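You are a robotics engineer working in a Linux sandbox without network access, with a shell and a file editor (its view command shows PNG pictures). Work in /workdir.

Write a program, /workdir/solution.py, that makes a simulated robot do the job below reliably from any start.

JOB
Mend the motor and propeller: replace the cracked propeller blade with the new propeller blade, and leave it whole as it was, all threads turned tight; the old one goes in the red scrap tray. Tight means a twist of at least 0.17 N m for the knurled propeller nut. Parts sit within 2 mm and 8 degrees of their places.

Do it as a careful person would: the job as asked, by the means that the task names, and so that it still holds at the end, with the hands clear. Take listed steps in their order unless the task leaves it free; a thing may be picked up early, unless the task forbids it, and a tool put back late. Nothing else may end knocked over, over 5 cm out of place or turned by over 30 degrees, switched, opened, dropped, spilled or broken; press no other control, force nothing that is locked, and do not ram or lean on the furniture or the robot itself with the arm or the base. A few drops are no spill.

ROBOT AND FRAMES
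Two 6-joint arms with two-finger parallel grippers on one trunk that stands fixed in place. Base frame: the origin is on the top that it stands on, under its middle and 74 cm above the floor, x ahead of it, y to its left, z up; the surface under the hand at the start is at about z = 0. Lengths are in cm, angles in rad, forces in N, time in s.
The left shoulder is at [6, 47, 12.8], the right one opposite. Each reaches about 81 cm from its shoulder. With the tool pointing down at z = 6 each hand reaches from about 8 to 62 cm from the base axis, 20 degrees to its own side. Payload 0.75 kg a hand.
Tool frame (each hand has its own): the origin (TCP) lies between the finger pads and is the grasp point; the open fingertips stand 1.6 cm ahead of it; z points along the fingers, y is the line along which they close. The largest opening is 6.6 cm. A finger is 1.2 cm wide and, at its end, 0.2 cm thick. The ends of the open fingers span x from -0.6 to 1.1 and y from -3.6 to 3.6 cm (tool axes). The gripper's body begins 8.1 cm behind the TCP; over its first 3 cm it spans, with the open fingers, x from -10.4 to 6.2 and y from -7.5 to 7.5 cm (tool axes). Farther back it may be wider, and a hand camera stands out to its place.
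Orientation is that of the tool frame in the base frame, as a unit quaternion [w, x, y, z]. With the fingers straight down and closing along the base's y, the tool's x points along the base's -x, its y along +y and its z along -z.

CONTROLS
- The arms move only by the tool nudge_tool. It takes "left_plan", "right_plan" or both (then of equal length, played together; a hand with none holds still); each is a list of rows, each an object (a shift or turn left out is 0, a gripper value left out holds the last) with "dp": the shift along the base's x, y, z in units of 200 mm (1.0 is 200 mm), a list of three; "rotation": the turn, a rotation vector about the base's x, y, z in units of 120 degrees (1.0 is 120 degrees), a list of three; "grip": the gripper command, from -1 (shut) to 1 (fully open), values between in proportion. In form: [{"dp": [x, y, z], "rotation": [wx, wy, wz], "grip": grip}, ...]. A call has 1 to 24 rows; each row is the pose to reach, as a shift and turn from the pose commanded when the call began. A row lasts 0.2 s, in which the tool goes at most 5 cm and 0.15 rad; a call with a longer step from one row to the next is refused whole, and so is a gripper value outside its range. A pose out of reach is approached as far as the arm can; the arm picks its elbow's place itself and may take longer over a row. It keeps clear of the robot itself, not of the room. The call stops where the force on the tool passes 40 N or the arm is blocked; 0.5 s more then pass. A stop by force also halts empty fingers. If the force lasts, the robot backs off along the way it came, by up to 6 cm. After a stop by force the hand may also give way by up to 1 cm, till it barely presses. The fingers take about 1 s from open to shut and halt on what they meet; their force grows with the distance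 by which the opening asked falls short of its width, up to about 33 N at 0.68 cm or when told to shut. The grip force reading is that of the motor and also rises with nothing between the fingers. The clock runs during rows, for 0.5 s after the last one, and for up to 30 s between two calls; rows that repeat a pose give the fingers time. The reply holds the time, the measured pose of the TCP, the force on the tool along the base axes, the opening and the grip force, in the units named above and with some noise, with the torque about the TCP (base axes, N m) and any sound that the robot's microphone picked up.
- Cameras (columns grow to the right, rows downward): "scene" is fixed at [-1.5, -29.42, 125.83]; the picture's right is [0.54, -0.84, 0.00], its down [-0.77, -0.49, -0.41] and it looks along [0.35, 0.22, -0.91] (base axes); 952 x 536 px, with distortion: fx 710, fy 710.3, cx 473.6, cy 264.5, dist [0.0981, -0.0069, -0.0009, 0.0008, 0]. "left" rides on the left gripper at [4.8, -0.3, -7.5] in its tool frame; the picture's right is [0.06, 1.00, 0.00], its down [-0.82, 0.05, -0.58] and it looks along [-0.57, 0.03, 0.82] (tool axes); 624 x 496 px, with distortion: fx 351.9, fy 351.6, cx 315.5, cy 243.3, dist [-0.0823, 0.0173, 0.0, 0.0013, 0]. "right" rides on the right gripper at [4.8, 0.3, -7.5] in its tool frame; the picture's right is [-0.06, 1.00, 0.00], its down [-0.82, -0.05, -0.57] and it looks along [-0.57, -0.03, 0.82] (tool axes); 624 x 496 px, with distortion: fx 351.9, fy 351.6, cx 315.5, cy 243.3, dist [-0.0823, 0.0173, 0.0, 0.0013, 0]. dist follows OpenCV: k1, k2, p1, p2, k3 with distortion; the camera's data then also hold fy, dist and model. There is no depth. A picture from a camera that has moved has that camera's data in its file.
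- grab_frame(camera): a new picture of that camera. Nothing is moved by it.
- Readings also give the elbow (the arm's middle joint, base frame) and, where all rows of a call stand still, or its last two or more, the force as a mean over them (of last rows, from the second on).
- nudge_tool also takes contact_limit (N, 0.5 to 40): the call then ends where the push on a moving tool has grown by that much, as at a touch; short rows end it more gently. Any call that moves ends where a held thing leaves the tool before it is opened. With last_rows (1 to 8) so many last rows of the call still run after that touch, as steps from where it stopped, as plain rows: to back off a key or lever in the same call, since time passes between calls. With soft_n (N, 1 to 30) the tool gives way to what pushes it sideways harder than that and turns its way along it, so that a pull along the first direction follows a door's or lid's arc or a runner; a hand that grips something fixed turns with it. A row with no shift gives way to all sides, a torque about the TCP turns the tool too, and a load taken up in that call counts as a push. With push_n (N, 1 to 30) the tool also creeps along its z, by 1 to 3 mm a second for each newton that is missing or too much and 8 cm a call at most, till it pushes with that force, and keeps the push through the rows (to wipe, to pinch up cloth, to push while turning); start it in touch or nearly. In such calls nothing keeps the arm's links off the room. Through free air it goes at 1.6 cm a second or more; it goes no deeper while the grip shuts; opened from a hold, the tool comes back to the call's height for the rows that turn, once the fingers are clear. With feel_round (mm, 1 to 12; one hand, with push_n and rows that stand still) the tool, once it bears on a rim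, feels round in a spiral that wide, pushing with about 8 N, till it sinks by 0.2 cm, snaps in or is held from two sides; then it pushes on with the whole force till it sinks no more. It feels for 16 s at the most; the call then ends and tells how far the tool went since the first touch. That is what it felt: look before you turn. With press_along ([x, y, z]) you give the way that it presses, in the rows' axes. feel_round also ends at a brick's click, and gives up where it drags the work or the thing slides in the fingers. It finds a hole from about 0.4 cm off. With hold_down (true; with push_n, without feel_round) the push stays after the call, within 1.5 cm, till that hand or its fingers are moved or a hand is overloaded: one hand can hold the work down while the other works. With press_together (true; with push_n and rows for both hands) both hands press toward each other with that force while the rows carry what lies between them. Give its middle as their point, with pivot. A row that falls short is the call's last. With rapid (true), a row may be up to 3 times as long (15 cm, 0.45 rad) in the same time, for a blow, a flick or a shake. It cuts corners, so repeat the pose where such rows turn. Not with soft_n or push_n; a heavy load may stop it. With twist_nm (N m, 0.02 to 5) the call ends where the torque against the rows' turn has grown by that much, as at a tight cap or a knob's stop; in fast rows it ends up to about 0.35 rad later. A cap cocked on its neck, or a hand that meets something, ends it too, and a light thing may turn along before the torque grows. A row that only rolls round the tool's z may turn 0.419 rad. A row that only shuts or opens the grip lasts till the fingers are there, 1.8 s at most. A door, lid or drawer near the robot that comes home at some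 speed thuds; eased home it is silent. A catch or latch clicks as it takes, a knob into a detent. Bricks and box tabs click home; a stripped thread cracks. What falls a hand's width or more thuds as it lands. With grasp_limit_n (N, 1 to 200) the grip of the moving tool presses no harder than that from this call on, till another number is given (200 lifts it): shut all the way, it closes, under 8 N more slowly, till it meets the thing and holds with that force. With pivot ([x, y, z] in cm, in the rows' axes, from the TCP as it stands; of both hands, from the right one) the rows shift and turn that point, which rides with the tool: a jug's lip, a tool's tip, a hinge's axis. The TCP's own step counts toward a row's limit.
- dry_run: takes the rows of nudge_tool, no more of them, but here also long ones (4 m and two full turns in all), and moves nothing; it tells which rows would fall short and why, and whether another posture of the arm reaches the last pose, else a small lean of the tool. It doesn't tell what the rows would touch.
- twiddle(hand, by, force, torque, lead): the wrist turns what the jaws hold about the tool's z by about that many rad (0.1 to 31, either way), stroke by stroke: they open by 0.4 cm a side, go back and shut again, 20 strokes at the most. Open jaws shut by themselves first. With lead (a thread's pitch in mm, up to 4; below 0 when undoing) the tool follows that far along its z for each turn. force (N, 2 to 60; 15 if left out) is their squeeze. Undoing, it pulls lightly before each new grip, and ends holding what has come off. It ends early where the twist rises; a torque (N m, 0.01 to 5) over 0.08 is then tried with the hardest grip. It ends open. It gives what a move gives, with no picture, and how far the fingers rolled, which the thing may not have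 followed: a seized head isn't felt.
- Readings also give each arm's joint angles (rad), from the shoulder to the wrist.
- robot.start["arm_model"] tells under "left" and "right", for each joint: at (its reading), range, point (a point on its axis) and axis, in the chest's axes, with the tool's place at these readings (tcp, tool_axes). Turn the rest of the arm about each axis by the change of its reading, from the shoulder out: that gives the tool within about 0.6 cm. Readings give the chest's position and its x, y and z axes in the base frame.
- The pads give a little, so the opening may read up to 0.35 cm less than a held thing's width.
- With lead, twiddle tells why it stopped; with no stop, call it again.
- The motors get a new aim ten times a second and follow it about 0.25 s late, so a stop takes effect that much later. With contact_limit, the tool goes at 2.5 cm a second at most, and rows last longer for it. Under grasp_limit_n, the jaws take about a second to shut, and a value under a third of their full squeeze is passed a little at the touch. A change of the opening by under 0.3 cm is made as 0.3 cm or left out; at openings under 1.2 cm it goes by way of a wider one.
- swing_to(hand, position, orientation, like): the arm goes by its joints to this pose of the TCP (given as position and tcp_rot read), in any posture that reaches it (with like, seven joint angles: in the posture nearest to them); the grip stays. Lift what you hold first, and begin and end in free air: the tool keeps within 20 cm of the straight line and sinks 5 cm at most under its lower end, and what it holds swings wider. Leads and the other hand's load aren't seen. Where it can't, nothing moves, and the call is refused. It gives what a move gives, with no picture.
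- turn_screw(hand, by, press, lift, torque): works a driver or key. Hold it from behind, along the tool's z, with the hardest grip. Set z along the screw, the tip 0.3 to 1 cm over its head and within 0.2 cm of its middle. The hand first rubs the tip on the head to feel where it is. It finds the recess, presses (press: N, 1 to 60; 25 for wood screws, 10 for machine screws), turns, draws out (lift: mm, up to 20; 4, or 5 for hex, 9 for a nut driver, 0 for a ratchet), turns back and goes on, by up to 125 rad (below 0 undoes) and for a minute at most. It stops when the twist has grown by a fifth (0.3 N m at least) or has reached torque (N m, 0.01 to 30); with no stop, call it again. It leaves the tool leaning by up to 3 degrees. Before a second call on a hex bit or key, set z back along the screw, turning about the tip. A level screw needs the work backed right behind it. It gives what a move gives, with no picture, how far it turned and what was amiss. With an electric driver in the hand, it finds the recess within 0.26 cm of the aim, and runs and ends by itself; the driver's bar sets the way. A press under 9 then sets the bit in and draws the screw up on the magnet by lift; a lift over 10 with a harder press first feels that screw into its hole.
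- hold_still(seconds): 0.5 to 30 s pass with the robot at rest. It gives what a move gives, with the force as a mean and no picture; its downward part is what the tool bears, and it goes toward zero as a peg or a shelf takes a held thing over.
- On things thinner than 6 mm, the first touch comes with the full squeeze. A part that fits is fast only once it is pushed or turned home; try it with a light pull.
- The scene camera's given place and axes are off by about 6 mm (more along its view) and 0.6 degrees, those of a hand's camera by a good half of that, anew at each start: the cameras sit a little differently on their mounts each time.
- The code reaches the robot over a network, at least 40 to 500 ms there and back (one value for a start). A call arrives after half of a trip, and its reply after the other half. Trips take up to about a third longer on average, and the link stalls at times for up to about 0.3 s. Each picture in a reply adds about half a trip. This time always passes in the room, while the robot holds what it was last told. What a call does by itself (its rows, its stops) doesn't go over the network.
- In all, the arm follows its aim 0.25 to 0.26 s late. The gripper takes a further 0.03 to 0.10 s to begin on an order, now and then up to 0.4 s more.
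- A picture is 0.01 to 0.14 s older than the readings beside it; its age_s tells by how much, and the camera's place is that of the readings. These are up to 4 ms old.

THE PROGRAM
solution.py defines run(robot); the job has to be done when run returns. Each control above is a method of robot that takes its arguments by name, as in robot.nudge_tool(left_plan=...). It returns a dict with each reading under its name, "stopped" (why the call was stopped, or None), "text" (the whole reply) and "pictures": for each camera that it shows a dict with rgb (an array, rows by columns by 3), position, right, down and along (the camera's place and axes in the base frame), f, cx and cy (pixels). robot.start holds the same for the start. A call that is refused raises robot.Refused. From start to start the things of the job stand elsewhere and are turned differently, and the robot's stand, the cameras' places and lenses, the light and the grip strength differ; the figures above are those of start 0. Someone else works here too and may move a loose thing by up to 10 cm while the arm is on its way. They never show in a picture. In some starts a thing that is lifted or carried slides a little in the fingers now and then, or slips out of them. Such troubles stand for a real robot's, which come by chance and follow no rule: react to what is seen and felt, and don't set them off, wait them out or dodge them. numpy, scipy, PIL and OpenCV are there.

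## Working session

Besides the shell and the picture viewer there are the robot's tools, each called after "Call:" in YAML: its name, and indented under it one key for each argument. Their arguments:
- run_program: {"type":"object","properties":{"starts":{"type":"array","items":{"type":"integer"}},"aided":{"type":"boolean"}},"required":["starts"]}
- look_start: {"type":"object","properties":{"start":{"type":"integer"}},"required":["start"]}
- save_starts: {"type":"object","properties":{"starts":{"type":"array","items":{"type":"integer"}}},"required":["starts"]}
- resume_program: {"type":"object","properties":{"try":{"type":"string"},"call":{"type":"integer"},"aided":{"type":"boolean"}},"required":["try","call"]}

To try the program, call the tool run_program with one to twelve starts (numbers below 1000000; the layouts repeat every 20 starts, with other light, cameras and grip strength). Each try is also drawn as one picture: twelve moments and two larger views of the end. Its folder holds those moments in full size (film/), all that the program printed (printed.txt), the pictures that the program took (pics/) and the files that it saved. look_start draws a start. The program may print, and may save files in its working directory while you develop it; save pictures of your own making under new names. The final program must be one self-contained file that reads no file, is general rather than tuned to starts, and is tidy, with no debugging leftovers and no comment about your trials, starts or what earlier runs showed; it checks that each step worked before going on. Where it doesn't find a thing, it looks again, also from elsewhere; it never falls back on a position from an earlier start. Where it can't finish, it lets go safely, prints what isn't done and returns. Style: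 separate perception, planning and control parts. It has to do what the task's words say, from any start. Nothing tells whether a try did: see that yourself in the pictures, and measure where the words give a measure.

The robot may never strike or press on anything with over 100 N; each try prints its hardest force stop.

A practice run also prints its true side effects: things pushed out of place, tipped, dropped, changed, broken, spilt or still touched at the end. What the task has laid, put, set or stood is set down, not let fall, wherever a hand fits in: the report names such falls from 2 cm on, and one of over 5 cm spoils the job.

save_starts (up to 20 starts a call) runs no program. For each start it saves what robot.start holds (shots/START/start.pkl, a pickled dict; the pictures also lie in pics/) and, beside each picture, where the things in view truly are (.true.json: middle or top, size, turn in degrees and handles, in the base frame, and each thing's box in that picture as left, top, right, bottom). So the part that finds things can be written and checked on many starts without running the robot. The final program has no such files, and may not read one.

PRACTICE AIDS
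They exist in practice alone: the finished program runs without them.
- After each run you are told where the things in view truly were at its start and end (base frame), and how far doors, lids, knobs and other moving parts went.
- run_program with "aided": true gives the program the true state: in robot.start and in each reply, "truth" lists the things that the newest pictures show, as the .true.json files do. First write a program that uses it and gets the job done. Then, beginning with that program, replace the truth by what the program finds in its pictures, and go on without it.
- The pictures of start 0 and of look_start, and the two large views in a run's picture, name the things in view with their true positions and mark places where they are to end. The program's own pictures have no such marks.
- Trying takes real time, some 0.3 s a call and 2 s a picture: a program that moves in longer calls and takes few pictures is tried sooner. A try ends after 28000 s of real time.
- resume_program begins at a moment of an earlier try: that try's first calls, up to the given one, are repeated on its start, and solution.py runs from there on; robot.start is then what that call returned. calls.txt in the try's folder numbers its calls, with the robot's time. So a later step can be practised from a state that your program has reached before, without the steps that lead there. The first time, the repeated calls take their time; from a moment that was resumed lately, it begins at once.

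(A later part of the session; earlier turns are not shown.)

```bash
cd /workdir && cat src/c_arm.py
```

```text
# ---------------------------------------------------------------------------
# Control: arms and hands
# ---------------------------------------------------------------------------
class Chain:
    """Kinematics of one arm in the base frame."""
    JOINTS = [0, 1, 3, 4, 5, 6]
    SWIVEL = 1.35                       # the first joint's angle at which the elbow comes too near the trunk
    BEND = 0.2                          # the elbow's least angle at which the arm still follows well

    def __init__(self, start, side):
        model, chest = start['arm_model'][side], np.array(start['chest position'])
        self.home = np.array(model['at'])[self.JOINTS]
        self.range = np.array(model['range'])[self.JOINTS]
        self.range[0] = np.clip(self.range[0], -self.SWIVEL, self.SWIVEL)
        self.range[2, 0] = max(self.range[2, 0], self.BEND)
        self.points = np.array(model['point'])[self.JOINTS] + chest
        self.axes = unit(np.array(model['axis'])[self.JOINTS])
        self.tcp = np.array(model['tcp']) + chest
        self.tool = Rotation.from_matrix(np.array(model['tool_axes']).T).as_matrix()
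        self.roll_sign = np.sign(self.axes[5] @ self.tool[:, 2])

    def forward(self, q):
        """The tool's pose and the Jacobian."""
        axes, points, R, t = [], [], np.eye(3), np.zeros(3)
        for axis, point, own in zip(self.axes, self.points, turn(self.axes * (q - self.home)[:, None])):
            axes.append(R @ axis)
            points.append(R @ point + t)
            t, R = t + R @ (point - own @ point), R @ own
        p = R @ self.tcp + t
        return Pose(p, R @ self.tool), np.vstack([np.cross(axes, p - np.array(points)).T, np.transpose(axes)])

    def pose(self, q):
        return self.forward(q)[0]

    def solve(self, pose, q, shoulder_fixed=False):
        """Joint angles near q for a pose; with a fixed shoulder the place counts before the axes."""
        q, weight = np.array(q, float), np.repeat([1.0, 1.0 if shoulder_fixed else 20.0], 3)
        for _ in range(40):
            now, J = self.forward(q)
            J = J * weight[:, None]
            if shoulder_fixed:
                J[:, 1] = 0
            error = np.r_[pose.p - now.p, turn_of(pose.R @ now.R.T)] * weight
            step = np.linalg.solve(J.T @ J + 0.02 * np.eye(6), J.T @ error)
            q += step * min(1.0, 0.25 / (np.abs(step).max() + 1e-12))
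            if np.abs(step).max() < 2e-5:
                break
        return q


class Arm:
    """One arm, moved in the rig frame with its joints' friction and offsets made good."""
    DEAD_BAND = np.array([0.002, 0.0, 0.0, 0.002, 0.0, 0.002])
    STIFFNESS = np.repeat([25000.0, 11000.0], 3)    # N cm a radian
    FRICTION = 110.0                    # of the shoulder, in N cm
    WRIST = 20.0                        # its distance behind the TCP
    TOUCH = 3.5                         # the least push that stands out from the noise
    BEARING = 9.0                       # an upward force that friction alone does not account for

    def __init__(self, robot, side):
        self.robot, self.side = robot, side
        self.chain = Chain(robot.start, side)
        self.other = None               # the robot's other arm
        self.thing = self.held = None   # what the hand carries, and its pose in the tool frame
        self.errors = np.zeros(9)       # joint offsets, then the rig's x, y and yaw in the base frame
        self.take(robot.start)
        self.reset_aim()

    def take(self, reply):
        read = lambda name: reply[f'{self.side}_{name}']
        w, x, y, z = read('tcp_rot')
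        self.q = self.chain.solve(Pose(np.array(read('position')), Rotation.from_quat([x, y, z, w]).as_matrix()),
                                  np.array(read('joint angles'))[Chain.JOINTS])
        self.width, self.force, self.moment = read('gripper_width'), np.array(read('ft_force')), np.array(read('moment'))
        self.heard = reply.get('heard') or ''

    def reset_aim(self):
        """Takes the command to be the one that just keeps the arm where it is."""
        self.trim = np.zeros(6)         # how far each joint's command has to lead
        self.way = np.zeros(6)          # the way each joint was last sent
        self.aim = self.chain.pose(self.q + self.sag(self.q))

    def pose_at(self, q, errors=None):
        errors = self.errors if errors is None else errors
        return level(at_height(errors[6:8], 0), errors[8]).inverse() @ self.chain.pose(q + errors[:6])

    def joints_for(self, pose, near, shoulder_fixed=False):
        return self.chain.solve(self.rig @ pose, near + self.errors[:6], shoulder_fixed) - self.errors[:6]

    @property
    def rig(self):
        """The rig's pose in the base frame."""
        return level(at_height(self.errors[6:8], 0), self.errors[8])

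    @property
    def pose(self):
        return self.pose_at(self.q)

    @property
    def pinch(self):
        return self.pose.carry(PINCH)

    @property
    def shoulder(self):
        return self.rig.inverse().carry(self.chain.points[0])

    @property
    def push(self):
        """The upward force on a sinking tool as the shoulder feels it; the elbow's friction does not show in that."""
        pose, J = self.chain.forward(self.q)
        lever = J[:3, 1] - np.cross(J[3:, 1], self.WRIST * pose.R[:, 2])
        return (lever @ self.force + self.FRICTION) / lever[2]

    def posture_for(self, pose):
        """Joint angles for a pose, with the elbow up and the forearm not turned over."""
        near = self.chain.home.copy()
        near[0] = bearing(pose.p - self.shoulder) * np.sign(self.chain.axes[0, 2])
        if pose.R[2, 2] > -0.7:
            near[1:] = 0.4, 2.1, 0, -0.8, 0
        near[5] = wrapped(near[5] + self.chain.roll_sign * turn_of(self.pose_at(near).R.T @ pose.R)[2])
        q = self.joints_for(pose, near)
        if abs(wrapped(q[3])) > np.pi / 2:
            q = self.joints_for(pose, q * [1, 1, 1, 1, -1, 1] + [0, 0, 0, np.pi, 0, np.pi])
        return np.r_[q[:3], wrapped(q[3:])]

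    def reaches(self, pose, margin=0.05):
        q = self.posture_for(pose)
        inside = np.all((q > self.chain.range[:, 0] + margin) & (q < self.chain.range[:, 1] - margin))
        return inside and np.linalg.norm(self.pose_at(q).p - pose.p) < 0.05

    def within_reach(self, pose):
        """The pose, or the same leaning outward about the fingertips just as far as it takes to reach it."""
        pinch = pose.carry(PINCH)
        hinge = unit(np.cross(pinch - self.shoulder, UP))
        leaning = [pinching(pinch, turn(hinge * lean) @ pose.R) for lean in np.arange(0, 41, 2) * DEG]
        return next(filter(self.reaches, leaning), pose)

    def sag(self, q):
        """The part of the command that bears the arm's weight."""
        return np.array([0, -0.00047, -0.0001, 0, 0, 0]) * np.linalg.norm((self.chain.pose(q).p - self.chain.points[0])[:2])

    def lead(self, q):
        """Command minus joint angles at rest; the shoulder's friction grows with the weight that it bears."""
        sag = self.sag(q)
        return sag + self.way * (self.DEAD_BAND - sag * [0, 0.85, 0, 0, 0, 0]) + self.trim

    def anchor(self):
        """Gives the arm an absolute command, from which the later shifts are counted."""
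        self.reset_aim()
        x, y, z, w = Rotation.from_matrix(self.aim.R).as_quat()
        self.take(self.robot.swing_to(hand=self.side, position=self.aim.p.tolist(), orientation=[w, x, y, z]))

    def play(self, poses, width=None, **options):
        """Sends commanded poses, given in the base frame, as rows; returns False if the robot stopped on the way."""
        for first in range(0, len(poses), 24):
            part = poses[first:first + 24]
            rows = [{'dp': ((p - self.aim.p) / 20).tolist(),
                     'rotation': (turn_of(R @ self.aim.R.T) / (120 * DEG)).tolist()} for p, R in part]
            if width is not None:
                for row in rows:
                    row['grip'] = float(np.clip(width / 3.3 - 1, -1, 1))
            reply = self.robot.nudge_tool(**{f'{self.side}_plan': rows}, **options)
            self.aim, stopped = part[-1], reply['stopped'] or ''
            for arm in (self, self.other):
                arm.take(reply)
                if stopped:
                    arm.reset_aim()
            if self.thing and not self.carries:
                raise Mishap('a part has slipped out of the fingers')
            if stopped:
                return False
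        return True

    def follow(self, path, shoulder_fixed=False, learn=True, rest=0, **options):
        """Leads the joints through a list of angles."""
        poses, last, previous = [], self.q, self.aim
        for q in path:
            moving = np.abs(q - last) > 0.001
            self.way = np.where(moving, np.sign(q - last), self.way)
            last = np.where(moving, q, last)
            if shoulder_fixed:
                self.way[1] = 0
            pose = self.chain.pose(q + self.lead(q))
            poses += between(previous, pose, 4.8, 0.145)
            previous = pose
        done = self.play(poses + poses[-1:] * rest, **options)
        if done and np.linalg.norm(self.pose_at(path[-1]).p - self.pose.p) > 3 and np.linalg.norm(self.force) < 15:
            self.anchor()
        elif done and learn:
            self.trim = np.clip(self.trim + 0.35 * np.clip(path[-1] - self.q, -0.02, 0.02), -0.04, 0.04)
        return done

    def move(self, pose, step=3.0, **options):
        """A straight move; a short one leaves the shoulder where it sticks if the tool stays true enough."""
        lean = turn_of(self.pose_at(self.joints_for(pose, self.q, True)).R @ pose.R.T)
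        fixed = np.linalg.norm(pose.p - self.pose.p) < 4 and np.linalg.norm(lean) < 0.8 * DEG
        path = [self.q]
        for stage in between(self.pose, pose, step, 0.12):
            path.append(self.joints_for(stage, path[-1], fixed))
        return self.follow(path[1:], fixed, **options)

    def swing(self, pose, **options):
        """A move by the joints, which is safe where the wrist passes through straight or has far to roll."""
        goal = self.posture_for(pose)
        count = int(np.abs(goal - self.q).max() / 0.1) + 1
        return self.follow([self.q + (goal - self.q) * k / count for k in range(1, count + 1)], **options)

    def settle(self, pose, across=0.1, upright=0.1, tries=10, **options):
        """Moves to a pose, or as low as the hand can go there, and corrects until the readings agree with it."""
        goal = pose
        for left in range(tries, -1, -1):
            if self.force[2] > self.BEARING and 0 < self.pose.p[2] - pose.p[2] < 0.5:
                goal = Pose(at_height(pose.p, self.pose.p[2] + 0.03), pose.R)
            error = goal.p - self.pose.p
            if (np.linalg.norm(error[:2]) < across and abs(error[2]) < upright
                    and np.linalg.norm(turn_of(goal.R @ self.pose.R.T)) < 1.5 * DEG):
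                return
            if not left or not self.move(goal, rest=1, **{'step': 1.5, **options}):
                break
        if np.linalg.norm(pose.p - self.pose.p) > 0.7:
            raise Mishap(f'the {self.side} hand does not get to its place')

    def ease(self, p, across, push=TOUCH):
        """Lowers the TCP to p with the shoulder alone, while the wrist keeps it in line with p to within `across`.

        Returns False if the hand bears on something with this push, or sets off a sound, before it is there.
        """
        command = self.chain.solve(self.aim, self.q)
        for _ in range(45):
            error = self.rig.R @ (p - self.pose.p)
            slack = (0.3 * self.sag(self.q) + self.q - command)[1]
            if error[2] > 0 or slack < -0.03 - 0.002 * push:
                break
            if np.linalg.norm(error[:2]) > across / 2:
                slope = self.chain.forward(self.q + self.errors[:6])[1]
                command[3:5] += np.clip(0.3 * np.linalg.solve(slope[:2, 3:5], error[:2]), -0.005, 0.005)
            if np.linalg.norm(error[:2]) < across:
                command[1] += max(slack, 0.005)
            if not self.play([self.chain.pose(command)] * 2) or self.push > push or self.heard:
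                break
        return self.pose.p[2] < p[2]

    def bear_down(self, force):
        """Presses straight down, with about this force, on the fixed thing that the hand holds."""
        command = self.q + self.sag(self.q) - force * self.chain.forward(self.q)[1][2] / self.STIFFNESS
        command[1] += 0.014 * (force > 0)
        self.play(between(self.aim, self.chain.pose(command), 1.0, 0.1))

    def roll(self, angle, step=0.4, **options):
        """Turns the last joint alone."""
        count = int(abs(angle) / step) + 1
        poses = [self.aim @ level(np.zeros(3), angle * k / count) for k in range(1, count + 1)]
        half = count // 2 if abs(angle) > 3 else 0
        return (not half or self.play(poses[:half], **options)) and self.play(poses[half:], **options)

    def grip(self, width):
        self.thing = self.held = None
        self.play([self.aim], width)

    def rise(self, height, **options):
        self.move(self.pose.shifted(height * UP), learn=False, **options)

    @property
    def carries(self):
        return self.thing is not None and self.width > 0.6 * self.thing.width

    @property
    def carried(self):
        """The pose of the thing in the hand."""
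        return self.pose @ self.held

    @property
    def load(self):
        """Points, in the tool frame, on the outline of what the hand carries."""
        return self.held.carry(self.thing.body) if self.thing else np.zeros((0, 3))


class Hand(Arm):
    """An arm that learns from its camera where it truly is."""
    DRIFT = np.diag(np.r_[[0.004] * 6, 0.03, 0.03, 0.001] ** 2)

    def __init__(self, robot, side):
        super().__init__(robot, side)
        self.mount = given_mount(side)
        self.brown = None               # the board's colour in this camera
        self.spread = np.diag(np.r_[[0.04] * 6, 1.5, 1.5, 0.06] ** 2)
        read, shown = self.chain.pose(self.q), Picture(robot.start['pictures'][side]).camera @ self.mount.inverse()
        self.bias = Pose(read.p - shown.p, read.R @ shown.R.T)

    def snap(self):
        """A new picture, placed in the rig frame; its camera data also tell how far the arm has crept."""
        picture = Picture(self.robot.grab_frame(camera=self.side)['pictures'][self.side])
        shown = picture.camera @ given_mount(self.side).inverse()
        self.q = self.chain.solve(Pose(shown.p + self.bias.p, self.bias.R @ shown.R), self.q)
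        picture.camera = self.pose @ self.mount
        picture.balance(self.brown)
        return picture

    def find_bearings(self):
        """Finds the camera's seat on the hand and the rig's place, both from one picture; returns whether that worked."""
        picture = self.snap()
        mount = find_mount(picture, self.side, self.width)
        if mount is None:
            return False
        self.mount, picture.camera = mount, self.pose @ mount
        axis = find_rig(picture, [35, 0], 35)
        if axis is None:
            return False
        self.errors[6:8], self.brown = axis[:2], picture.brown
        self.look(fresh_rig_outline, (50, 35, 20, 12, 6, 3, 3))
        return True

    def look(self, outline=rig_outline, reaches=(12, 6, 3, 3)):
        """A new picture with the fingers hidden; the rig's edges in it correct the hand's pose."""
        picture, root = self.snap(), np.linalg.cholesky(self.spread + self.DRIFT)
        for corners in finger_bodies(self.width):
            picture.hide(self.pose.carry(corners))
        camera = lambda x: self.pose_at(self.q, self.errors + root @ x) @ self.mount
        x, spread, picture.agreeing = fit_outline(picture, outline, camera, 9, reaches)
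        picture.camera = camera(x)
        self.errors, self.spread = self.errors + root @ x, root @ spread @ root.T
        return picture
```

```bash
cd /workdir && cat src/b3_things.py src/b4_plan.py
```

```text
# ---------------------------------------------------------------------------
# Perception: the things
# ---------------------------------------------------------------------------
def ring(inner, outer):
    return np.vstack([circle(radius, 0, 36)[:-1] for radius in np.linspace(inner, outer, 4)])


class Disc:
    """A turned part; its origin is the middle of its foot.

    seat is the foot's height on the motor, profile its (radius, height) pairs, bite the fingertips' height on it.
    """
    origin = 0.0
    middle = 0.0
    least = 0.45
    yaws = [0.0]
    leeway = (0.3, 0.3, 0.03, 0.2, 0.2, 0.01)

    def __init__(self, name, colour, seat, profile, bore, bite, width):
        self.name, self.colour, self.seat, self.profile = name, colour, seat, profile
        self.bore, self.bite, self.width = bore, bite, width
        self.radius, self.height = profile[0][0], profile[-1][1]
        self.opening = min(self.width + 2.0, OPEN)
        self.face = min(self.height, 2.0)
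        self.marks = [(ring(bore + 0.12, self.radius - 0.15), colour), (ring(self.radius + 0.4, self.radius + 1.0), is_floor)]
        if bore:
            self.marks.append((ring(0, bore - 0.2), lambda tone: 1 - 0.7 * colour(tone)))
        self.body = np.vstack([circle(self.radius, self.height, 12), [[0, 0, self.height]]])

    def outline(self, eye):
        spacing = 0.08 * self.radius
        edges = [silhouette(self.profile, eye, spacing)]
        if self.bore:
            edges.append(along(circle(self.bore, self.height), 0.1))
        return [(*edge, any_edge) for edge in edges]

    def is_at(self, picture, pose):
        return picture.share(pose.carry(ring(self.bore + 0.15, self.radius - 0.15) + self.face * UP), self.colour) > 0.5

    def grasp(self, pose, yaw, dip):
        return pinching(pose.p + self.bite * UP, tool_facing(yaw, dip))


class Knob(Disc):
    """A part that is held on the tool's axis, so that a roll of the wrist turns it in place."""

    def grasp(self, pose, yaw, dip=90 * DEG):
        return Pose(pose.p + (self.bite + PINCH[2]) * UP, tool_facing(yaw, dip))


class Blade:
    """A propeller blade; its origin is the upper end of the hole in its root, x points to the tip."""
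    SHAPE = ((1.2, 0.55), (2.3, 0.73), (4.5, 1.09), (6.9, 1.0), (8.4, 0.9), (9.15, 0.78), (10.15, 0.3))
    origin = 0.87
    middle = 3.5
    height = 1.0
    width = 1.03
    face = 0.5
    least = 0.4
    yaws = np.arange(0, 360, 4) * DEG
    leeway = (0.3, 0.3, 0.03, 0.2, 0.5, 3)
    opening = 2.8

    def __init__(self, name):
        self.name = name
        side = np.array([[x, -y, -0.36] for x, y in self.SHAPE])
        self.shape = np.vstack([side, side[::-1] * [1, -1, 1]])
        self.body = along(np.vstack([[-0.6, -0.55, 0], self.shape * [1, 1, 0], [-0.6, 0.55, 0]]), 1.0)[0]
        strip = lambda start, end, *sides: np.array([[x, y, 0] for x in np.linspace(start, end, 24) for y in sides])
        self.marks = [(strip(-0.3, 8.7, -0.3, 0.3), is_black), (strip(9.3, 9.9, -0.2, 0.2), is_yellow),
                      (np.vstack([strip(0, 10, -1.8, 1.8), strip(-1.5, -1.0, 0), strip(10.7, 11.2, 0)]), is_floor)]

    @staticmethod
    def root_outline(eye):
        return [(*along(oblong(1.75, 1.1, 0, 0.275), 0.1, 0.15), any_edge),
                (*along(oblong(0.42, 0.42, 0), 0.05, 0.1), any_edge)]

    def outline(self, eye):
        tip = self.shape[self.shape[:, 0] >= self.SHAPE[-3][0]]
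        points, directions = along(self.shape, 0.25)
        foil = (points[:, 0] > 2) & (points[:, 0] < tip[0, 0] - 0.2)
        return self.root_outline(eye) + [(points[foil], directions[foil], darker_edge),
                                         (*along(np.vstack([tip, tip[:1]]), 0.15, 0.1), edge_of(is_yellow))]

    def is_at(self, picture, pose):
        return picture.share(pose.carry(self.marks[1][0] - 0.6 * UP), is_yellow) > 0.25

    @staticmethod
    def grasp(pose, out, below, dip):
        return pinching(pose.p + out * heading(pose.yaw) - below * UP, tool_facing(pose.yaw, dip))


class Tray:
    """The scrap tray; its origin is the middle of its foot, x runs along it."""
    name = 'scrap tray'
    LENGTH, WIDTH, FLOOR = 14.5, 8.5, 0.4
    origin = 0.0
    middle = 0.0
    face = 2.2
    least = 0.55
    yaws = np.arange(0, 180, 4) * DEG
    leeway = (0.5, 0.5, 0.03, 0.2, 0.2, 4)

    def __init__(self):
        rim = lambda extra: along(oblong(self.LENGTH + 2 * extra, self.WIDTH + 2 * extra, self.face), 0.5)[0]
        self.body = rim(0)
        self.marks = [(np.vstack([rim(-0.5), rim(-1.2)]), is_red), (rim(0.9), lambda tone: 1 - is_red(tone))]

    def outline(self, eye):
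        points, directions = along(oblong(self.LENGTH, self.WIDTH, self.face), 0.3, 1.0)
        far = ((eye - points) * np.cross(directions, UP)).sum(1) < 0.5
        return [(points[far], directions[far], edge_of(is_red))]

    def is_at(self, picture, pose):
        return all(picture.share(pose.carry(points), colour) > 0.7 for points, colour in self.marks)


SPINNER = Knob('spinner', is_orange, 10.85, ((2.47, 0), (2.47, 0.8), (2.4, 1.6), (2.22, 2.4), (1.95, 3.1), (1.63, 3.7),
                                             (1.26, 4.2), (0.88, 4.6), (0.55, 4.85), (0.05, 5.0)), 0, 0.5, 4.9)
NUT = Knob('nut', is_steel, 12.0, ((1.23, 0), (1.23, 1.1)), 0.455, 0.15, 2.35)
WASHER = Disc('washer', is_brass, 11.4, ((0.88, 0), (0.88, 0.6)), 0.45, 0.1, 1.6)
BACK_PLATE = Disc('back plate', is_white, 10.5, ((2.5, 0), (2.5, 0.4), (2.1, 0.9)), 0.42, 0.0, 4.88)
HUB_PLATE = Disc('hub plate', is_blue, 9.8, ((2.2, 0), (2.2, 0.7)), 0.44, 0.2, 4.28)
OLD_BLADE, NEW_BLADE, TRAY = Blade('cracked blade'), Blade('new blade'), Tray()


def spot(picture, thing, middle, half, foot):
    """The pose within ±half of `middle` where the picture's colours match the thing best, and how well (0 to 1)."""
    size = max(np.linalg.norm(points[:, :2], axis=1).max() for points, _ in thing.marks)
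    cell = np.clip(size / 14, 0.1, 0.25)
    reach = int(size / cell) + 1
    points, tone, shown = picture.plan_view(at_height(middle, foot + thing.face), half + reach * cell, cell)
    shown = (shown & (points[..., 0] < BOARD[1] + 2.5)).astype(np.float32)
    layers = [(colour(tone) * shown).astype(np.float32) for _, colour in thing.marks]
    best = 0, None
    for yaw in thing.yaws:
        score = 1
        for (marks, _), layer in zip(thing.marks, layers):
            columns, rows = np.round((marks @ yawed(yaw).T)[:, :2] / cell).astype(int).T + reach
            kernel = np.zeros((2 * reach + 1,) * 2, np.float32)
            np.add.at(kernel, (rows, columns), 1 / len(marks))
            mean = lambda values: cv2.filter2D(values, -1, kernel)[reach:-reach, reach:-reach]
            seen = mean(shown)
            score = score * mean(layer) / np.maximum(seen, 0.6) * (0.9 + 0.1 * seen)
        if score.max() > best[0]:
            place = points[reach:-reach, reach:-reach].reshape(-1, 3)[score.argmax()]
            best = score.max(), level(at_height(place, foot + thing.origin), yaw)
    return best


def locate(picture, outline, pose, span, yaw_span=0.0):
    """The level shift and turn of `pose`, within ±span and ±yaw_span, at which the picture shows the outline best."""
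    edges = outline(pose.inverse().carry(picture.camera.p))
    pixel = np.linalg.norm(picture.camera.p - pose.p) / picture.focal[0]
    size = max(np.abs(points[:, :2]).max() for points, _, _ in edges)
    grid = lambda span, step: np.linspace(-span, span, 2 * int(np.ceil(span / step)) + 1)
    shifts = np.stack(np.meshgrid(grid(span, 1.5 * pixel), grid(span, 1.5 * pixel), [0.0]), -1).reshape(-1, 3)
    best = -1, pose
    for yaw in grid(yaw_span, 2 * pixel / size):
        R, score = yawed(yaw) @ pose.R, 0
        for points, directions, test in edges:
            points = pose.p + points @ R.T
            normals = unit(picture.project(points + 1e-3 * directions @ R.T) - picture.project(points))[:, ::-1] * [-1, 1]
            pixels = picture.project(points + shifts[:, None])
            inner, outer = (picture.tone(picture.colours(pixels + k * normals)) for k in (-1.5, 1.5))
            liking = test(inner, outer) * (1 + ramp(np.linalg.norm(inner - outer, axis=0), 0, 1))
            score = score + (liking * picture.shows(pixels)).sum(1) / np.sqrt(len(points))
        if score.max() > best[0]:
            best = score.max(), Pose(pose.p + shifts[score.argmax()], R)
    return best[1]


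def fit_pose(picture, outline, pose, leeway, reaches=(4, 3, 2)):
    """A thing's pose from its outline, starting from `pose`; leeway is in cm and degrees, in the thing's axes."""
    leeway = np.array(leeway) * np.repeat([1, DEG], 3)
    moved = lambda x: pose @ Pose(leeway[:3] * x[:3], turn(leeway[3:] * x[3:]))
    x, _, agreeing = fit_outline(picture, outline, lambda x: moved(x).inverse() @ picture.camera, 6, reaches)
    return moved(x), agreeing


def find_lying(picture, thing, guess, half, floor_under):
    """The pose of a lying thing within ±half of `guess`, or None; floor_under(thing, pose) is the height it lies at."""
    floor = floor_under(thing, guess)
    score, pose = spot(picture, thing, guess.p, half, floor)
    if pose is not None and floor_under(thing, pose) != floor:
        score, pose = spot(picture, thing, pose.p, 3, floor_under(thing, pose))
    if score < thing.least:
        return None
    pose = locate(picture, thing.outline, pose, 0.4, 3 * DEG * (len(thing.yaws) > 1))
    pose = fit_pose(picture, thing.outline, pose, thing.leeway)[0]
    return level(pose.p, pose.yaw)


def hub_outline(eye):
    """Rim, slot walls and pins; the origin lies on the axis at the hub's top, x runs along a slot."""
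    rim = circle(2.15, -0.03, 180)
    edges = [along(rim[10:51], 0.15), along(rim[130:171], 0.15)]
    edges += [along([[0.37, 0.64, 0], [2.1, 0.64, 0]], 0.1, 0.15), along([[2.1, -0.64, 0], [0.37, -0.64, 0]], 0.1, 0.15)]
    pins = [along(circle(0.135, 0) + PIN * heading(k * 120 * DEG), 0.04) for k in range(3)]
    return [(*edge, any_edge) for edge in edges] + [(*edge, lighter_edge) for edge in pins]


def shaft_outline(eye):
    """The shaft's flat end; the origin is its middle."""
    return [(*along(circle(0.305, 0), 0.05), any_edge)]


# ---------------------------------------------------------------------------
# Planning
# ---------------------------------------------------------------------------
def hand_body(width):
    """Points, in the tool frame, on the outside of a hand with this opening."""
    fingers = [[x, side * (width / 2 + out), z] for side in (1, -1)
               for z, thickness, ends in ((1.6, 0.3, (-0.2, 0.9)), (0.0, 0.9, (-0.7, 1.2)), (-2.5, 2.0, (-1.6, 1.6)),
                                          (-6.0, 4.2, (-2.0, 2.0)))
               for x in ends for out in (0, thickness)]
    palm = [[x, y, -8.1] for x in np.linspace(-11, 6.2, 8) for y in np.linspace(-7.5, 7.5, 7) if abs(y) < 4 or abs(x) < 4.5]
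    camera = [[x, y, -6.3] for x in (3.0, 5.0, 7.0) for y in (-2.2, 0, 2.2)]
    return np.array(fingers + palm + camera)


def best_of(options, merit, fit):
    """The option of the highest merit among those that are fit."""
    for option in sorted(options, key=merit, reverse=True):
        if fit(option):
            return option
    raise NoRoom('there is no room for the hand')


class Layout:
    """What stands where, and the places and ways that follow from it."""

    def __init__(self):
        self.slot = np.pi           # bearing of the blade that is to be replaced
        self.motor_top = SPINNER.seat + SPINNER.height
        self.places = {}            # poses of the things that lie on the board

    def note(self, thing, pose):
        self.places[thing] = level(pose.p, pose.yaw if len(thing.yaws) > 1 else 0.0)

    def in_tray(self, points):
        return TRAY in self.places and np.all(
            np.abs(self.places[TRAY].inverse().carry(points)[..., :2]) < [TRAY.LENGTH / 2, TRAY.WIDTH / 2])

    def floor_under(self, thing, pose):
        """The height of what the thing lies on: tray, board or table."""
        place = pose.carry([thing.middle, 0, 0])
        if thing is not TRAY and self.in_tray(place):
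            return BOARD_TOP + TRAY.FLOOR
        return BOARD_TOP * float(BOARD[0] < place[0] < BOARD[1] and abs(place[1]) < BOARD[2])

    def obstacles(self, hand, ignore=None):
        """Points on the upper outlines of all that may be in this hand's way."""
        blades = [level(PIN * heading(angle) + 9.9 * UP, angle).carry(NEW_BLADE.body)
                  for angle in self.slot + np.array([0, 120, 240]) * DEG]
        rig = [along(oblong(10, 12, 3.2), 1.0)[0], circle(2.5, self.motor_top - 1.5, 12), [self.motor_top * UP]]
        robot = [hand.rig.inverse().carry(circle(5, 9, 16)), hand.other.pose.carry(hand_body(hand.other.width))]
        things = [pose.carry(thing.body) for thing, pose in self.places.items() if thing is not ignore]
        return np.vstack(rig + blades + robot + things)

    def room(self, points, obstacles, above=0.8):
        """The least level distance from the points to an obstacle that they do not clear by `above`."""
        gaps = np.linalg.norm(points[:, None, :2] - obstacles[:, :2], axis=2)
        return np.where(points[:, None, 2] < obstacles[:, 2] + above, gaps, 99).min()

    def route(self, hand, goal):
        """The lowest pair of poses, over the hand and over the goal, between which the hand can swing."""
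        obstacles, body = self.obstacles(hand), np.vstack([hand_body(hand.width), hand.load])
        for height in np.arange(5, self.motor_top + 5):
            ends = [hand.within_reach(pose.shifted(max(height - pose.carry(PINCH)[2], 0) * UP)) for pose in (hand.pose, goal)]
            first, last = map(hand.posture_for, ends)
            way = (hand.pose_at(first + share * (last - first)) for share in np.linspace(0.05, 0.95, 19))
            if all(self.room(pose.carry(body), obstacles, 1.3) > 2.5 for pose in way):
                break
        return ends

    def grasp_for(self, hand, thing, options):
        """The first of these sets of arguments for thing.grasp that leaves the hand room."""
        obstacles, body, pose = self.obstacles(hand, thing), hand_body(thing.opening), self.places[thing]
        room = lambda option: self.room(thing.grasp(pose, *option).carry(body), obstacles)
        return best_of(options, lambda option: min(room(option), 1.2) - 0.02 * options.index(option),
                       lambda option: room(option) > 0.4 and hand.reaches(thing.grasp(pose, *option)))

    def parking(self, hand, yaw):
        """The tool's pose that sets the carried thing on a free spot on the hand's side of the motor, far ones first."""
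        obstacles, body, side = self.obstacles(hand), hand_body(hand.thing.opening), np.sign(hand.shoulder[1])
        edge = hand.thing.width / 2 + 1.5
        tools = [level([x, side * y, BOARD_TOP + hand.thing.origin], yaw) @ hand.held.inverse()
                 for x in np.arange(BOARD[0] + edge, 10) for y in np.arange(BOARD[2] - edge, 9, -1)]

        def merit(tool):
            fingers = self.room(tool.carry(body), obstacles)
            beside = self.room(tool.carry(hand.load) - 3 * UP, obstacles)
            return min(fingers, beside - 0.5, 2.0) - 0.01 * np.linalg.norm(tool.p[:2] - [BOARD[0], side * BOARD[2]])
        on_board = lambda x, y, _: BOARD[0] + 1.2 < x and abs(y) < BOARD[2] - 1.2
        return best_of(tools, merit, lambda tool: all(on_board(*point) for point in tool.carry(hand.load)) and hand.reaches(tool))

    def scrapping(self, hand):
        """The tool's pose at which the carried blade lies in the tray."""
        obstacles, body = self.obstacles(hand), np.vstack([hand_body(OLD_BLADE.opening), hand.load])
        tools = [self.places[TRAY] @ level(np.zeros(3), end)
                 @ level([shift - 4.8, side, TRAY.FLOOR + OLD_BLADE.origin], slant) @ hand.held.inverse()
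                 for end in (0, np.pi) for shift in (-0.6, 0, 0.6) for side in (-1, 0, 1) for slant in (-0.1, 0, 0.1)]

        def merit(tool):
            leaning = hand.within_reach(tool)
            lean = np.linalg.norm(turn_of(leaning.R @ tool.R.T))
            return min(self.room(leaning.carry(body), obstacles), 1.3) - 3 * lean - 0.01 * np.linalg.norm(tool.p - hand.shoulder)
        return hand.within_reach(best_of(tools, merit, lambda tool: hand.reaches(hand.within_reach(tool))))

    def laying(self, hand, poses, taker, grasp):
        """The tool's pose that lays the carried blade at one of these poses, from where `taker` can lift it by this grasp."""
        obstacles, body = self.obstacles(hand), hand_body(NEW_BLADE.opening)
        tools = lambda pose: (pose @ hand.held.inverse(), NEW_BLADE.grasp(pose, *grasp))

        def merit(index):
            points = np.vstack([tool.carry(body) for tool in tools(poses[index])] + [poses[index].carry(NEW_BLADE.body)])
            return min(self.room(points, obstacles), 2.2) - 0.001 * index
        best = best_of(range(len(poses)), merit,
                       lambda index: all(arm.reaches(tool, 0.07) for arm, tool in zip((hand, taker), tools(poses[index]))))
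        return tools(poses[best])[0]

    def hand_over(self, hand, grasp):
        """Lays the blade on the board's near left, where both hands reach it."""
        poses = [level([BOARD[0] + x, y, BOARD_TOP + NEW_BLADE.origin], yaw * DEG)
                 for y in np.arange(7, 15) for x in np.arange(2.5, 7) for yaw in (45, 60)]
        return self.laying(hand, poses, hand.other, grasp)

    def store(self, hand, grasp):
        """Lays the blade on the table before the board's right half, well away from the propeller."""
        poses = [level([BOARD[0] - x, -y, NEW_BLADE.origin], -90 * DEG) for x in (4, 5) for y in np.arange(13, 26)]
        return self.laying(hand, poses, hand, grasp)

    def stations(self, hand, guess):
        """Poses from which the hand's camera sees the board and the table by it, those that show `guess` first."""
        views = [(np.array([x, y, 0]), yaw) for yaw in (0, np.pi / 2, -np.pi / 2, np.pi)
                 for x in np.arange(-22, 21, 6) for y in np.arange(-30, 31, 7.5)]
        obstacles, body, used = self.obstacles(hand), np.vstack([hand_body(hand.width), hand.load]), []
        for place, yaw in sorted(views, key=lambda view: np.linalg.norm(view[0][:2] - guess[:2])):
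            pose = pinching(place - 4 * heading(yaw) + (self.motor_top + 3) * UP, tool_facing(yaw))
            if (all(np.linalg.norm(place - other) > 8 for other in used) and hand.reaches(pose)
                    and self.room(pose.carry(body), obstacles, 1.5) > 3):
                used.append(place)
                yield place, pose
```

```bash
cd /workdir && cat an41.py && cat cl.py && cat dev/harness.py && cat mk.sh fin.sh && cat body.py
```

```text
exec(open('/workdir/dv.py').read())
import re
def calls(d):
    C={}
    with open(d+'/calls.pkl','rb') as f:
        while True:
            try: n,k,o,r=pickle.load(f); C[n]=(k,o,r)
            except EOFError: return C
for d in sorted(sum((glob.glob(f'runs/{r}_start*') for r in sys.argv[1].split(',')),[])):
    L=open(d+'/log.txt').read()
    if '[18]' not in L: continue
    t=L[L.index('[18]'):]; t=t[:t.index('[19]')] if '[19]' in t else t
    C=calls(d); g=[int(n) for n in re.findall(r'(\d+) grip r 2',t)][1:]
    held=re.findall(r'held (\[.*?\])',t)[-1]
    P=lambda n:np.array(C[n][2]['right_position'])
    ecc=[]
    for n in g:
        if n+2 in C and not C[n+1][2]['stopped'] and not C[n+2][2]['stopped']:
            A=np.array([[1,0,np.cos(q),-np.sin(q)] for q in (-C[k][2]['right_joint angles'][-1] for k in (n,n+1,n+2))]+[[0,1,np.sin(q),np.cos(q)] for q in (-C[k][2]['right_joint angles'][-1] for k in (n,n+1,n+2))])
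            b=np.array([P(k)[i] for i in (0,1) for k in (n,n+1,n+2)])
            x=np.linalg.lstsq(A,b,rcond=None)[0]; ecc.append(x[2:]@yawed(-60*DEG)[:2,:2].T)
    W=[C[n][2]['right_gripper_width'] for n in g]; last=[C[k][2]['right_gripper_width'] for k in range(g[-1],g[-1]+12) if k in C and C[k][2]['right_gripper_width']<3]
    print(d[5:].replace('start',''),held,'ecc',np.array(ecc)[:,0],'w',min(W),max(W),'last',min(last),'z',np.round(P(g[0])[2]-P(g[-1])[2],2))
import pickle,sys,glob,numpy as np
d=glob.glob(f'runs/{sys.argv[1]}*')[0]; a,b=map(int,sys.argv[2].split('-')); side=sys.argv[3] if len(sys.argv)>3 else 'right'
with open(d+'/calls.pkl','rb') as f:
    while True:
        try: n,k,o,r=pickle.load(f)
        except EOFError: break
        if a<=n<=b: print(n,k[:5],o or '',f"t{r['t']:.0f}",r[side+'_position'],'q6',r[side+'_joint angles'][-1],'F',r[side+'_ft_force'],'M',r[side+'_moment'],'w',r[side+'_gripper_width'],r[side+'_grasp_force'],(r.get('stopped') or '')[:50])


import pickle,base64,sys,traceback,time,builtins
np.set_printoptions(suppress=True,linewidth=220,precision=2)
def ypr(R): return Rotation.from_matrix(R).as_euler('ZYX',degrees=True).round(1)
def LOG(*a,**k):
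    with open('log.txt','a') as f: builtins.print(*[np.round(x,2) if isinstance(x,(float,np.floating)) else x for x in a],file=f,**k)
def SAY(*a): LOG(*a); builtins.print(*a)
print=SAY
class Proxy:
    def __init__(s,robot,n=0): s._r=robot; s.n=n; s.start=robot.start; s.Refused=robot.Refused; s.last=robot.start; s.truth=robot.start.get('truth'); s.t=0; s.pics=0
    def __getattr__(s,k):
        f=getattr(s._r,k)
        def g(**kw):
            s.n+=1; r=f(**kw)
            if r.get('truth'): s.truth=r['truth']
            if 't' in r: s.last=r; s.t=r['t']
            if k=='grab_frame': s.pics+=1
            else:
                with open('calls.pkl','ab') as fl: pickle.dump((s.n,k,{a:b for a,b in kw.items() if not a.endswith('plan')},{a:b for a,b in r.items() if a not in('text','pictures','truth')}),fl)
            if r.get('stopped'): (LOG if 'torque' in r['stopped'] else SAY)('  STOP',s.n,r['stopped'][:80])
            if r.get('heard'): (LOG if r['heard'] in('pop','snap') else SAY)('  HEARD',s.n,r['heard'])
            ex=[l for l in r['text'].split('\n') if not l.startswith(('left','right','chest','t:','truth','taken','heard','stops so')) and l.strip()]
            if ex and not r.get('stopped'): LOG('  TEXT',s.n,'|'.join(ex)[:300])
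            return r
        return g
    def __reduce__(s): return (type(None),())
def truth(job,*keys,out=LOG):
    T=job.right.robot.truth or []; ax=getattr(job,'true_axis',np.zeros(3)); o=''
    for t in T:
        if "centre" in t and any(k in t["name"] for k in keys): o+=f" | {t['name'].replace('propeller ','')[-7:]} {np.array(t['centre'])-ax} y{t.get('yaw'):.0f} t{t.get('tilt')}"
    if T: out('   T',o)
def _wrap(cls,name,after):
    f=getattr(cls,name); static=isinstance(cls.__dict__[name],staticmethod)
    def g(*a,**k):
        r=f(*a,**k); after(r,*a,**k); return r
    setattr(cls,name,staticmethod(g) if static else g)
_look=Hand.look
def _look2(h,*a,**k):
    q=h.q.copy(); p=h.pose.p; P=_look(h,*a,**k)
    d={k:v for k,v in P.__dict__.items() if k not in('rgb','clear','camera')}
    d.update(camera=tuple(P.camera),tool=tuple(h.pose),width=h.width,truth=h.robot.truth,n=h.robot.n,k=h.robot.pics,side=h.side,creep=h.chain.pose(h.q).p-h.chain.pose(q).p,jump=h.pose.p-p,held=h.held and tuple(h.held),thing=h.thing and h.thing.name)
    with open('looks.pkl','ab') as f: pickle.dump(d,f)
    if np.linalg.norm(d['jump'])>0.5: LOG('  ',h.robot.n,'jump',d['jump'],P.agreeing)
    return P
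Hand.look=_look2
_wrap(Arm,'grip',lambda r,h,w: w==0 and LOG('  ',h.robot.n,'grip',h.side[0],h.width))
_wrap(Arm,'ease',lambda r,h,p,*a,**k: LOG('  ',h.robot.n,'ease',r,'err',h.pose.p-p,'push',h.push,'thing' if h.thing else 'pinch',h.carried.p if h.thing else h.pinch))
_wrap(Arm,'anchor',lambda r,h: h.robot.n>6 and SAY('  ',h.robot.n,'ANCHOR',h.side))
_wrap(Arm,'settle',lambda r,h,p,*a,**k: np.linalg.norm(h.pose.p-p.p)<0.3 or LOG('  ',h.robot.n,'UNSETTLED',h.pose.p-p.p,h.force))
_wrap(Arm,'roll',lambda r,h,a,**k: a==0.1 and LOG('  ',h.robot.n,'twist',h.q[5],h.moment[2]))
_wrap(Arm,'bear_down',lambda r,h,f: LOG('  ',h.robot.n,'bear',f,h.force))
_wrap(Bench,'see',lambda r,j,h,t,g,half: LOG('  ',h.robot.n,'see',t.name,half,r and (r.p,round(np.degrees(r.yaw)))))
_wrap(Bench,'feel_floor',lambda r,h,t,p,tool: LOG('  ',h.robot.n,'floor',r.p-p.p))
_wrap(Job,'find_on_motor',lambda r,j,t,z: LOG('  ',j.right.robot.n,'on motor',t.name,r and r.p))
_wrap(Job,'find_hub',lambda r,j,P: LOG('  ',j.right.robot.n,'hub',j.hub.p,np.degrees(j.hub.yaw)))
_wrap(Job,'check_held',lambda r,j,P: LOG('  ',j.right.robot.n,'held',j.right.held.p,ypr(j.right.carried.R),'shaft',j.shaft))
_wrap(Job,'look_down',lambda r,j,*a: LOG('  ',j.right.robot.n,'blades',np.degrees(r)))
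_wrap(Job,'screw_on',lambda r,j: LOG('   nut turn',j.nut_turn))
def _things(): return {t.name:t for t in globals().values() if isinstance(t,(Disc,Blade,Tray))}
def _pack(o):
    if isinstance(o,(Hand,Chain,Job,Layout)): return ('obj',type(o).__name__,{k:_pack(v) for k,v in o.__dict__.items() if k not in('robot','other')})
    if isinstance(o,(Disc,Blade,Tray)): return ('part',o.name)
    if isinstance(o,Pose): return ('pose',tuple(o))
    if type(o) is dict: return ('dict',[(_pack(k),_pack(v)) for k,v in o.items()])
    return ('raw',o)
def _unpack(d,robot):
    if d[0]=='raw': return d[1]
    if d[0]=='pose': return Pose(*d[1])
    if d[0]=='part': return _things()[d[1]]
    if d[0]=='dict': return {_unpack(k,robot):_unpack(v,robot) for k,v in d[1]}
    o=object.__new__(globals()[d[1]]); o.__dict__.update({k:_unpack(v,robot) for k,v in d[2].items()}); o.robot=robot; return o
def checkpoint(job,k):
    pickle.dump((job.right.robot.n,k,_pack(job)),open(f'cp_{k}.pkl','wb'))
def begin(robot):
    if 'STATE' in globals() and robot.start['t']>0:
        n,k,d=pickle.loads(base64.b64decode(STATE)); job=_unpack(d,Proxy(robot,n)); job.left.other,job.right.other=job.right,job.left; return job,k
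    job=Job(Proxy(robot))
    for t in robot.start.get('truth') or []:
        if t['name']=='motor stand': job.true_axis=np.r_[t['centre'][:2],0]
    return job,0
def drive(robot,stop=99,after=None):
    job,first=begin(robot); r=job.right.robot
    for k,(name,step) in enumerate(job.steps()):
        if k<first or k>=stop: continue
        checkpoint(job,k); LOG(f'[{k}] {name} #{r.n} t{r.t:.0f} p{r.pics}')
        try: job.attempt(step)
        except Exception as e:
            SAY('FAILED',k,r.n,repr(e),'|'.join(f'{f.name}:{f.lineno}' for f in traceback.extract_tb(e.__traceback__))); return job
        if after: after(job,k)
    checkpoint(job,min(stop,len(job.steps()))); SAY(f'END #{r.n} t{r.t:.0f} p{r.pics}')
    return job
_spot=spot
def spot(P,t,*a):
    r=_spot(P,t,*a)
    if r[0]<0.75: LOG('     spot',t.name,float(r[0]),r[1] and r[1].p)
    return r
_wrap(Picture,'share',lambda r,P,pts,col: 0.2<r<0.8 and LOG('     share',col.__name__,float(r)))
_rec=Job.recover
def _rec2(job):
    for h in (job.left,job.right):
        if h.thing: SAY('   lost',h.thing.name,h.carried.p,h.width,'#',h.robot.n)
    _rec(job); truth(job,'blade','plate','washer','nut','orange')
Job.recover=_rec2
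#!/bin/bash
# mk.sh [run_dir checkpoint]
( cat src/[a-z]*.py dev/harness.py; if [ -n "$1" ]; then echo "STATE='$(base64 -w0 runs/$1*/cp_$2.pkl)'"; fi; cat body.py ) > solution.py && python3 -c "import solution"
#!/bin/bash
cat src/[a-z]*.py > solution.py && python3 -c "import solution" && wc solution.py
def run(robot):
    drive(robot,99,lambda job,k: truth(job,'ller blade','propeller hub','bell') if k in (2,9,11,13,16,21) else None)
```

```bash
cd /workdir && cat src/a_base.py src/b2_rig.py src/f_run.py
```

```text
"""Replaces the cracked blade of a model propeller.

The right hand takes the propeller apart and builds it up again; the left hand
holds the motor bell against pulling and twisting and fetches the new blade.
All places are found with the hand cameras and are given in the rig frame: its
origin lies on the table under the motor's axis, its axes run along the board.
Lengths are in cm, angles in rad, forces in N.
"""
from collections import namedtuple
from itertools import islice

import cv2
import numpy as np
from scipy.spatial.transform import Rotation

# ---------------------------------------------------------------------------
# Geometry
# ---------------------------------------------------------------------------
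DEG = np.pi / 180
UP = np.array([0.0, 0.0, 1.0])


def turn(vector):
    return Rotation.from_rotvec(vector).as_matrix()


def turn_of(matrix):
    return Rotation.from_matrix(matrix).as_rotvec()


def yawed(angle):
    return turn([0, 0, angle])


def heading(angle):
    return np.array([np.cos(angle), np.sin(angle), 0.0])


def bearing(vector):
    return np.arctan2(vector[1], vector[0])


def wrapped(angle):
    return (angle + np.pi) % (2 * np.pi) - np.pi


def unit(vector):
    return vector / (np.linalg.norm(vector, axis=-1, keepdims=True) + 1e-12)


def at_height(place, z):
    return np.array([place[0], place[1], z])


def ramp(value, zero, one):
    """0 at `zero`, 1 at `one`, level beyond."""
    return np.clip((value - zero) / (one - zero), 0, 1)


def tool_facing(yaw, dip=90 * DEG):
    """Tool axes with the fingers pointing `dip` below the bearing `yaw`."""
    return yawed(yaw) @ turn([0, dip - np.pi / 2, 0]) @ np.diag([-1.0, 1.0, -1.0])


class Pose(namedtuple('Pose', 'p R')):
    """A place and axes."""

    def __matmul__(self, other):
        return Pose(self.p + self.R @ other.p, self.R @ other.R)

    def inverse(self):
        return Pose(-self.R.T @ self.p, self.R.T)

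    def shifted(self, shift):
        return Pose(self.p + shift, self.R)

    def carry(self, points):
        return self.p + np.asarray(points) @ self.R.T

    @property
    def yaw(self):
        return bearing(self.R[:, 0])


def level(place, yaw=0.0):
    return Pose(np.array(place, float), yawed(yaw))


def between(start, end, length, angle):
    """Poses that lead straight from start to end in steps no longer than this length and angle."""
    shift, spin = end.p - start.p, turn_of(end.R @ start.R.T)
    count = int(max(np.linalg.norm(shift) / length, np.linalg.norm(spin) / angle)) + 1
    return [Pose(start.p + shift * k / count, turn(spin * k / count) @ start.R) for k in range(1, count + 1)]


class Unfinished(Exception):
    """A step of the job cannot be done."""


class NoRoom(Unfinished):
    """A hand cannot get to where it is needed."""


class Mishap(Exception):
    """A step of the job has gone wrong and is worth another try."""


# ---------------------------------------------------------------------------
# Perception: the hand cameras and the rig
# ---------------------------------------------------------------------------
def given_mount(side):
    """The hand camera's pose in the tool frame as the robot gives it."""
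    sign = 1 if side == 'left' else -1
    ahead = unit(np.array([-0.574, 0.035 * sign, 0.818]))
    right = unit(np.cross(np.cross(ahead, [0.06 * sign, 0.998, 0.0]), ahead))
    return Pose(np.array([4.8, -0.3 * sign, -7.5]), np.array([right, np.cross(ahead, right), ahead]).T)


def find_mount(picture, side, width):
    """The camera's true seat on the hand, from the outline of the open fingers."""
    edges = []
    for sign in (1, -1):
        points, directions = along(FINGER * [1, sign, 1] + [0, sign * width / 2, 0], 0.15, 0.2)
        use = points[:, 2] > np.where(points[:, 0] > 0.5, -0.9, -2.1)
        edges.append((points[use], -sign * directions[use], finger_edge))
    place, axes = given_mount(side)
    camera = lambda x: Pose(place + 0.3 * x[:3], turn(0.25 * DEG * x[3:]) @ axes)
    x, _, agreeing = fit_outline(picture, lambda eye: edges, camera, 6, (35, 20, 8, 4, 3))
    return camera(x) if agreeing.min() > 0.5 else None


def finger_bodies(width):
    """Corners, in the tool frame, of two bodies that hold all that the camera sees of the fingers."""
    corners = np.vstack([FINGER, FINGER[1:3] + [0, 0.2, 0], [[1.6, 4.5, -2.5], [-1.5, 9, -3], [-3.0, 0.85, -6.3], [-3.0, 9, -6.3]]])
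    return [(corners + [0, width / 2, 0]) * [1, sign, 1] for sign in (1, -1)]


def rig_bodies(slot, top):
    """Corners of the bodies that hold the stand, the motor and the blades on it."""
    blades = [level(np.zeros(3), slot + angle * DEG).carry(np.vstack([oblong(11, 3.8, z, 7) for z in (8.0, 10.2)]))
              for angle in (0, 120, 240)]
    return [np.vstack([oblong(10, 12, z) for z in (BOARD_TOP, 3.2)]), np.vstack([circle(2.6, z, 12) for z in (3, top)])] + blades


def rig_outline(eye):
    points, directions = along(oblong(9.72, 11.72, 3.17), 0.2, 0.5)
    far = ((eye - points) * np.cross(directions, UP)).sum(1) < -0.3
    return [(*along(oblong(33.92, 56.0, BOARD_TOP, 4.0), 0.7, 0.5), board_edge), (points[far], directions[far], stand_edge)]


def fresh_rig_outline(eye):
    """The rig before any work, with the spinner in its place."""
    points, directions = silhouette(SPINNER.profile, eye - SPINNER.seat * UP, 0.3)
    return rig_outline(eye) + [(points + SPINNER.seat * UP, directions, edge_of(is_orange))]


def bell_outline(eye):
    """The rig with the rims of the motor bell's two red rings, as it looks from the side."""
    edges = []
    for radius, z, sense in [(2.1, 5.05, -1), (2.1, 6.75, 1), (1.9, 7.7, -1)][:3 if eye[2] > 8.2 else 2]:
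        points, directions = along(circle(radius, z), 0.15)
        near = (unit(points * [1, 1, 0]) * unit((eye - points) * [1, 1, 0])).sum(1) > 0.3
        edges.append((points[near], sense * directions[near], red_edge))
    points, directions = silhouette(((2.1, 5.2), (2.1, 6.6)), eye, 0.1)
    upright = abs(directions[:, 2]) > 0.9
    return rig_outline(eye) + edges + [(points[upright], directions[upright], darker_edge)]


def ring_mean(values, inner, outer, cell):
    """For each cell of a plan view, the mean of the values in a ring round it."""
    steps = np.arange(-int(outer / cell), int(outer / cell) + 1) * cell
    radius = np.hypot(*np.meshgrid(steps, steps))
    ring = ((radius >= inner) & (radius <= outer)).astype(np.float32)
    return cv2.filter2D(values.astype(np.float32), -1, ring / ring.sum(), borderType=cv2.BORDER_CONSTANT)


def find_rig(picture, middle, half):
    """Roughly where the motor's axis is: an orange spinner above a blue stand."""
    points, tone, shown = picture.plan_view(at_height(middle, 12.5), half, 0.25)
    orange = ring_mean(is_orange(tone) * shown, 0, 2.6, 0.25)
    _, tone, shown = picture.plan_view(at_height(middle, 3.2), half, 0.25)
    score = orange * ramp(ring_mean(is_blue(tone) * shown, 3.0, 5.5, 0.25), 0.0, 0.25)
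    return at_height(points.reshape(-1, 3)[score.argmax()], 0) if score.max() > 0.3 else None


def find_blades(picture):
    """The bearings of the rotor's three blades, from their yellow tips, or None."""
    bearings, fan = np.arange(360) * DEG, np.array([heading(angle) for angle in np.arange(360) * DEG])
    pixels = picture.project(np.linspace(10.6, 11.2, 5)[:, None, None] * fan + 9.4 * UP)
    yellow = (is_yellow(picture.tone(picture.colours(pixels))) * picture.shows(pixels)).mean(0)
    tips = np.convolve(np.tile(yellow.reshape(3, 120).sum(0), 3), np.hanning(9), 'same')[120:240]
    return bearings[tips.argmax()::120] if tips.max() > 3 else None


def find_cracked(picture):
    """The bearing of the rotor blade that shows white cracks, or None."""
    streaks, blades = {}, find_blades(picture)
    if blades is None:
        return None
    for angle in blades:
        foil = np.stack(np.meshgrid(np.arange(3.5, 9.8, 0.04), np.arange(-0.6, 0.6, 0.04), [9.5]), -1)[:, :, 0]
        pixels = picture.project(foil @ yawed(angle).T)
        light = picture.tone(picture.colours(pixels))[2].astype(np.float32)
        thin = cv2.morphologyEx(light, cv2.MORPH_TOPHAT, np.ones((1, 13)))
        streaks[wrapped(angle)] = ((thin > 0.25) * picture.shows(pixels)).mean()
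    cracked, other = sorted(streaks, key=streaks.get, reverse=True)[:2]
    return cracked if streaks[cracked] > max(0.05, 1.6 * streaks[other]) else None


def run(robot):
    job = Job(robot)
    steps = job.steps()
    for index, (_, step) in enumerate(steps):
        try:
            job.attempt(step)
        except (Unfinished, robot.Refused) as trouble:
            print(f'Giving up: {trouble}. Not done: {"; ".join(name for name, _ in steps[index:])}.')
            job.give_up()
            return
    print('The propeller is mended.')
```

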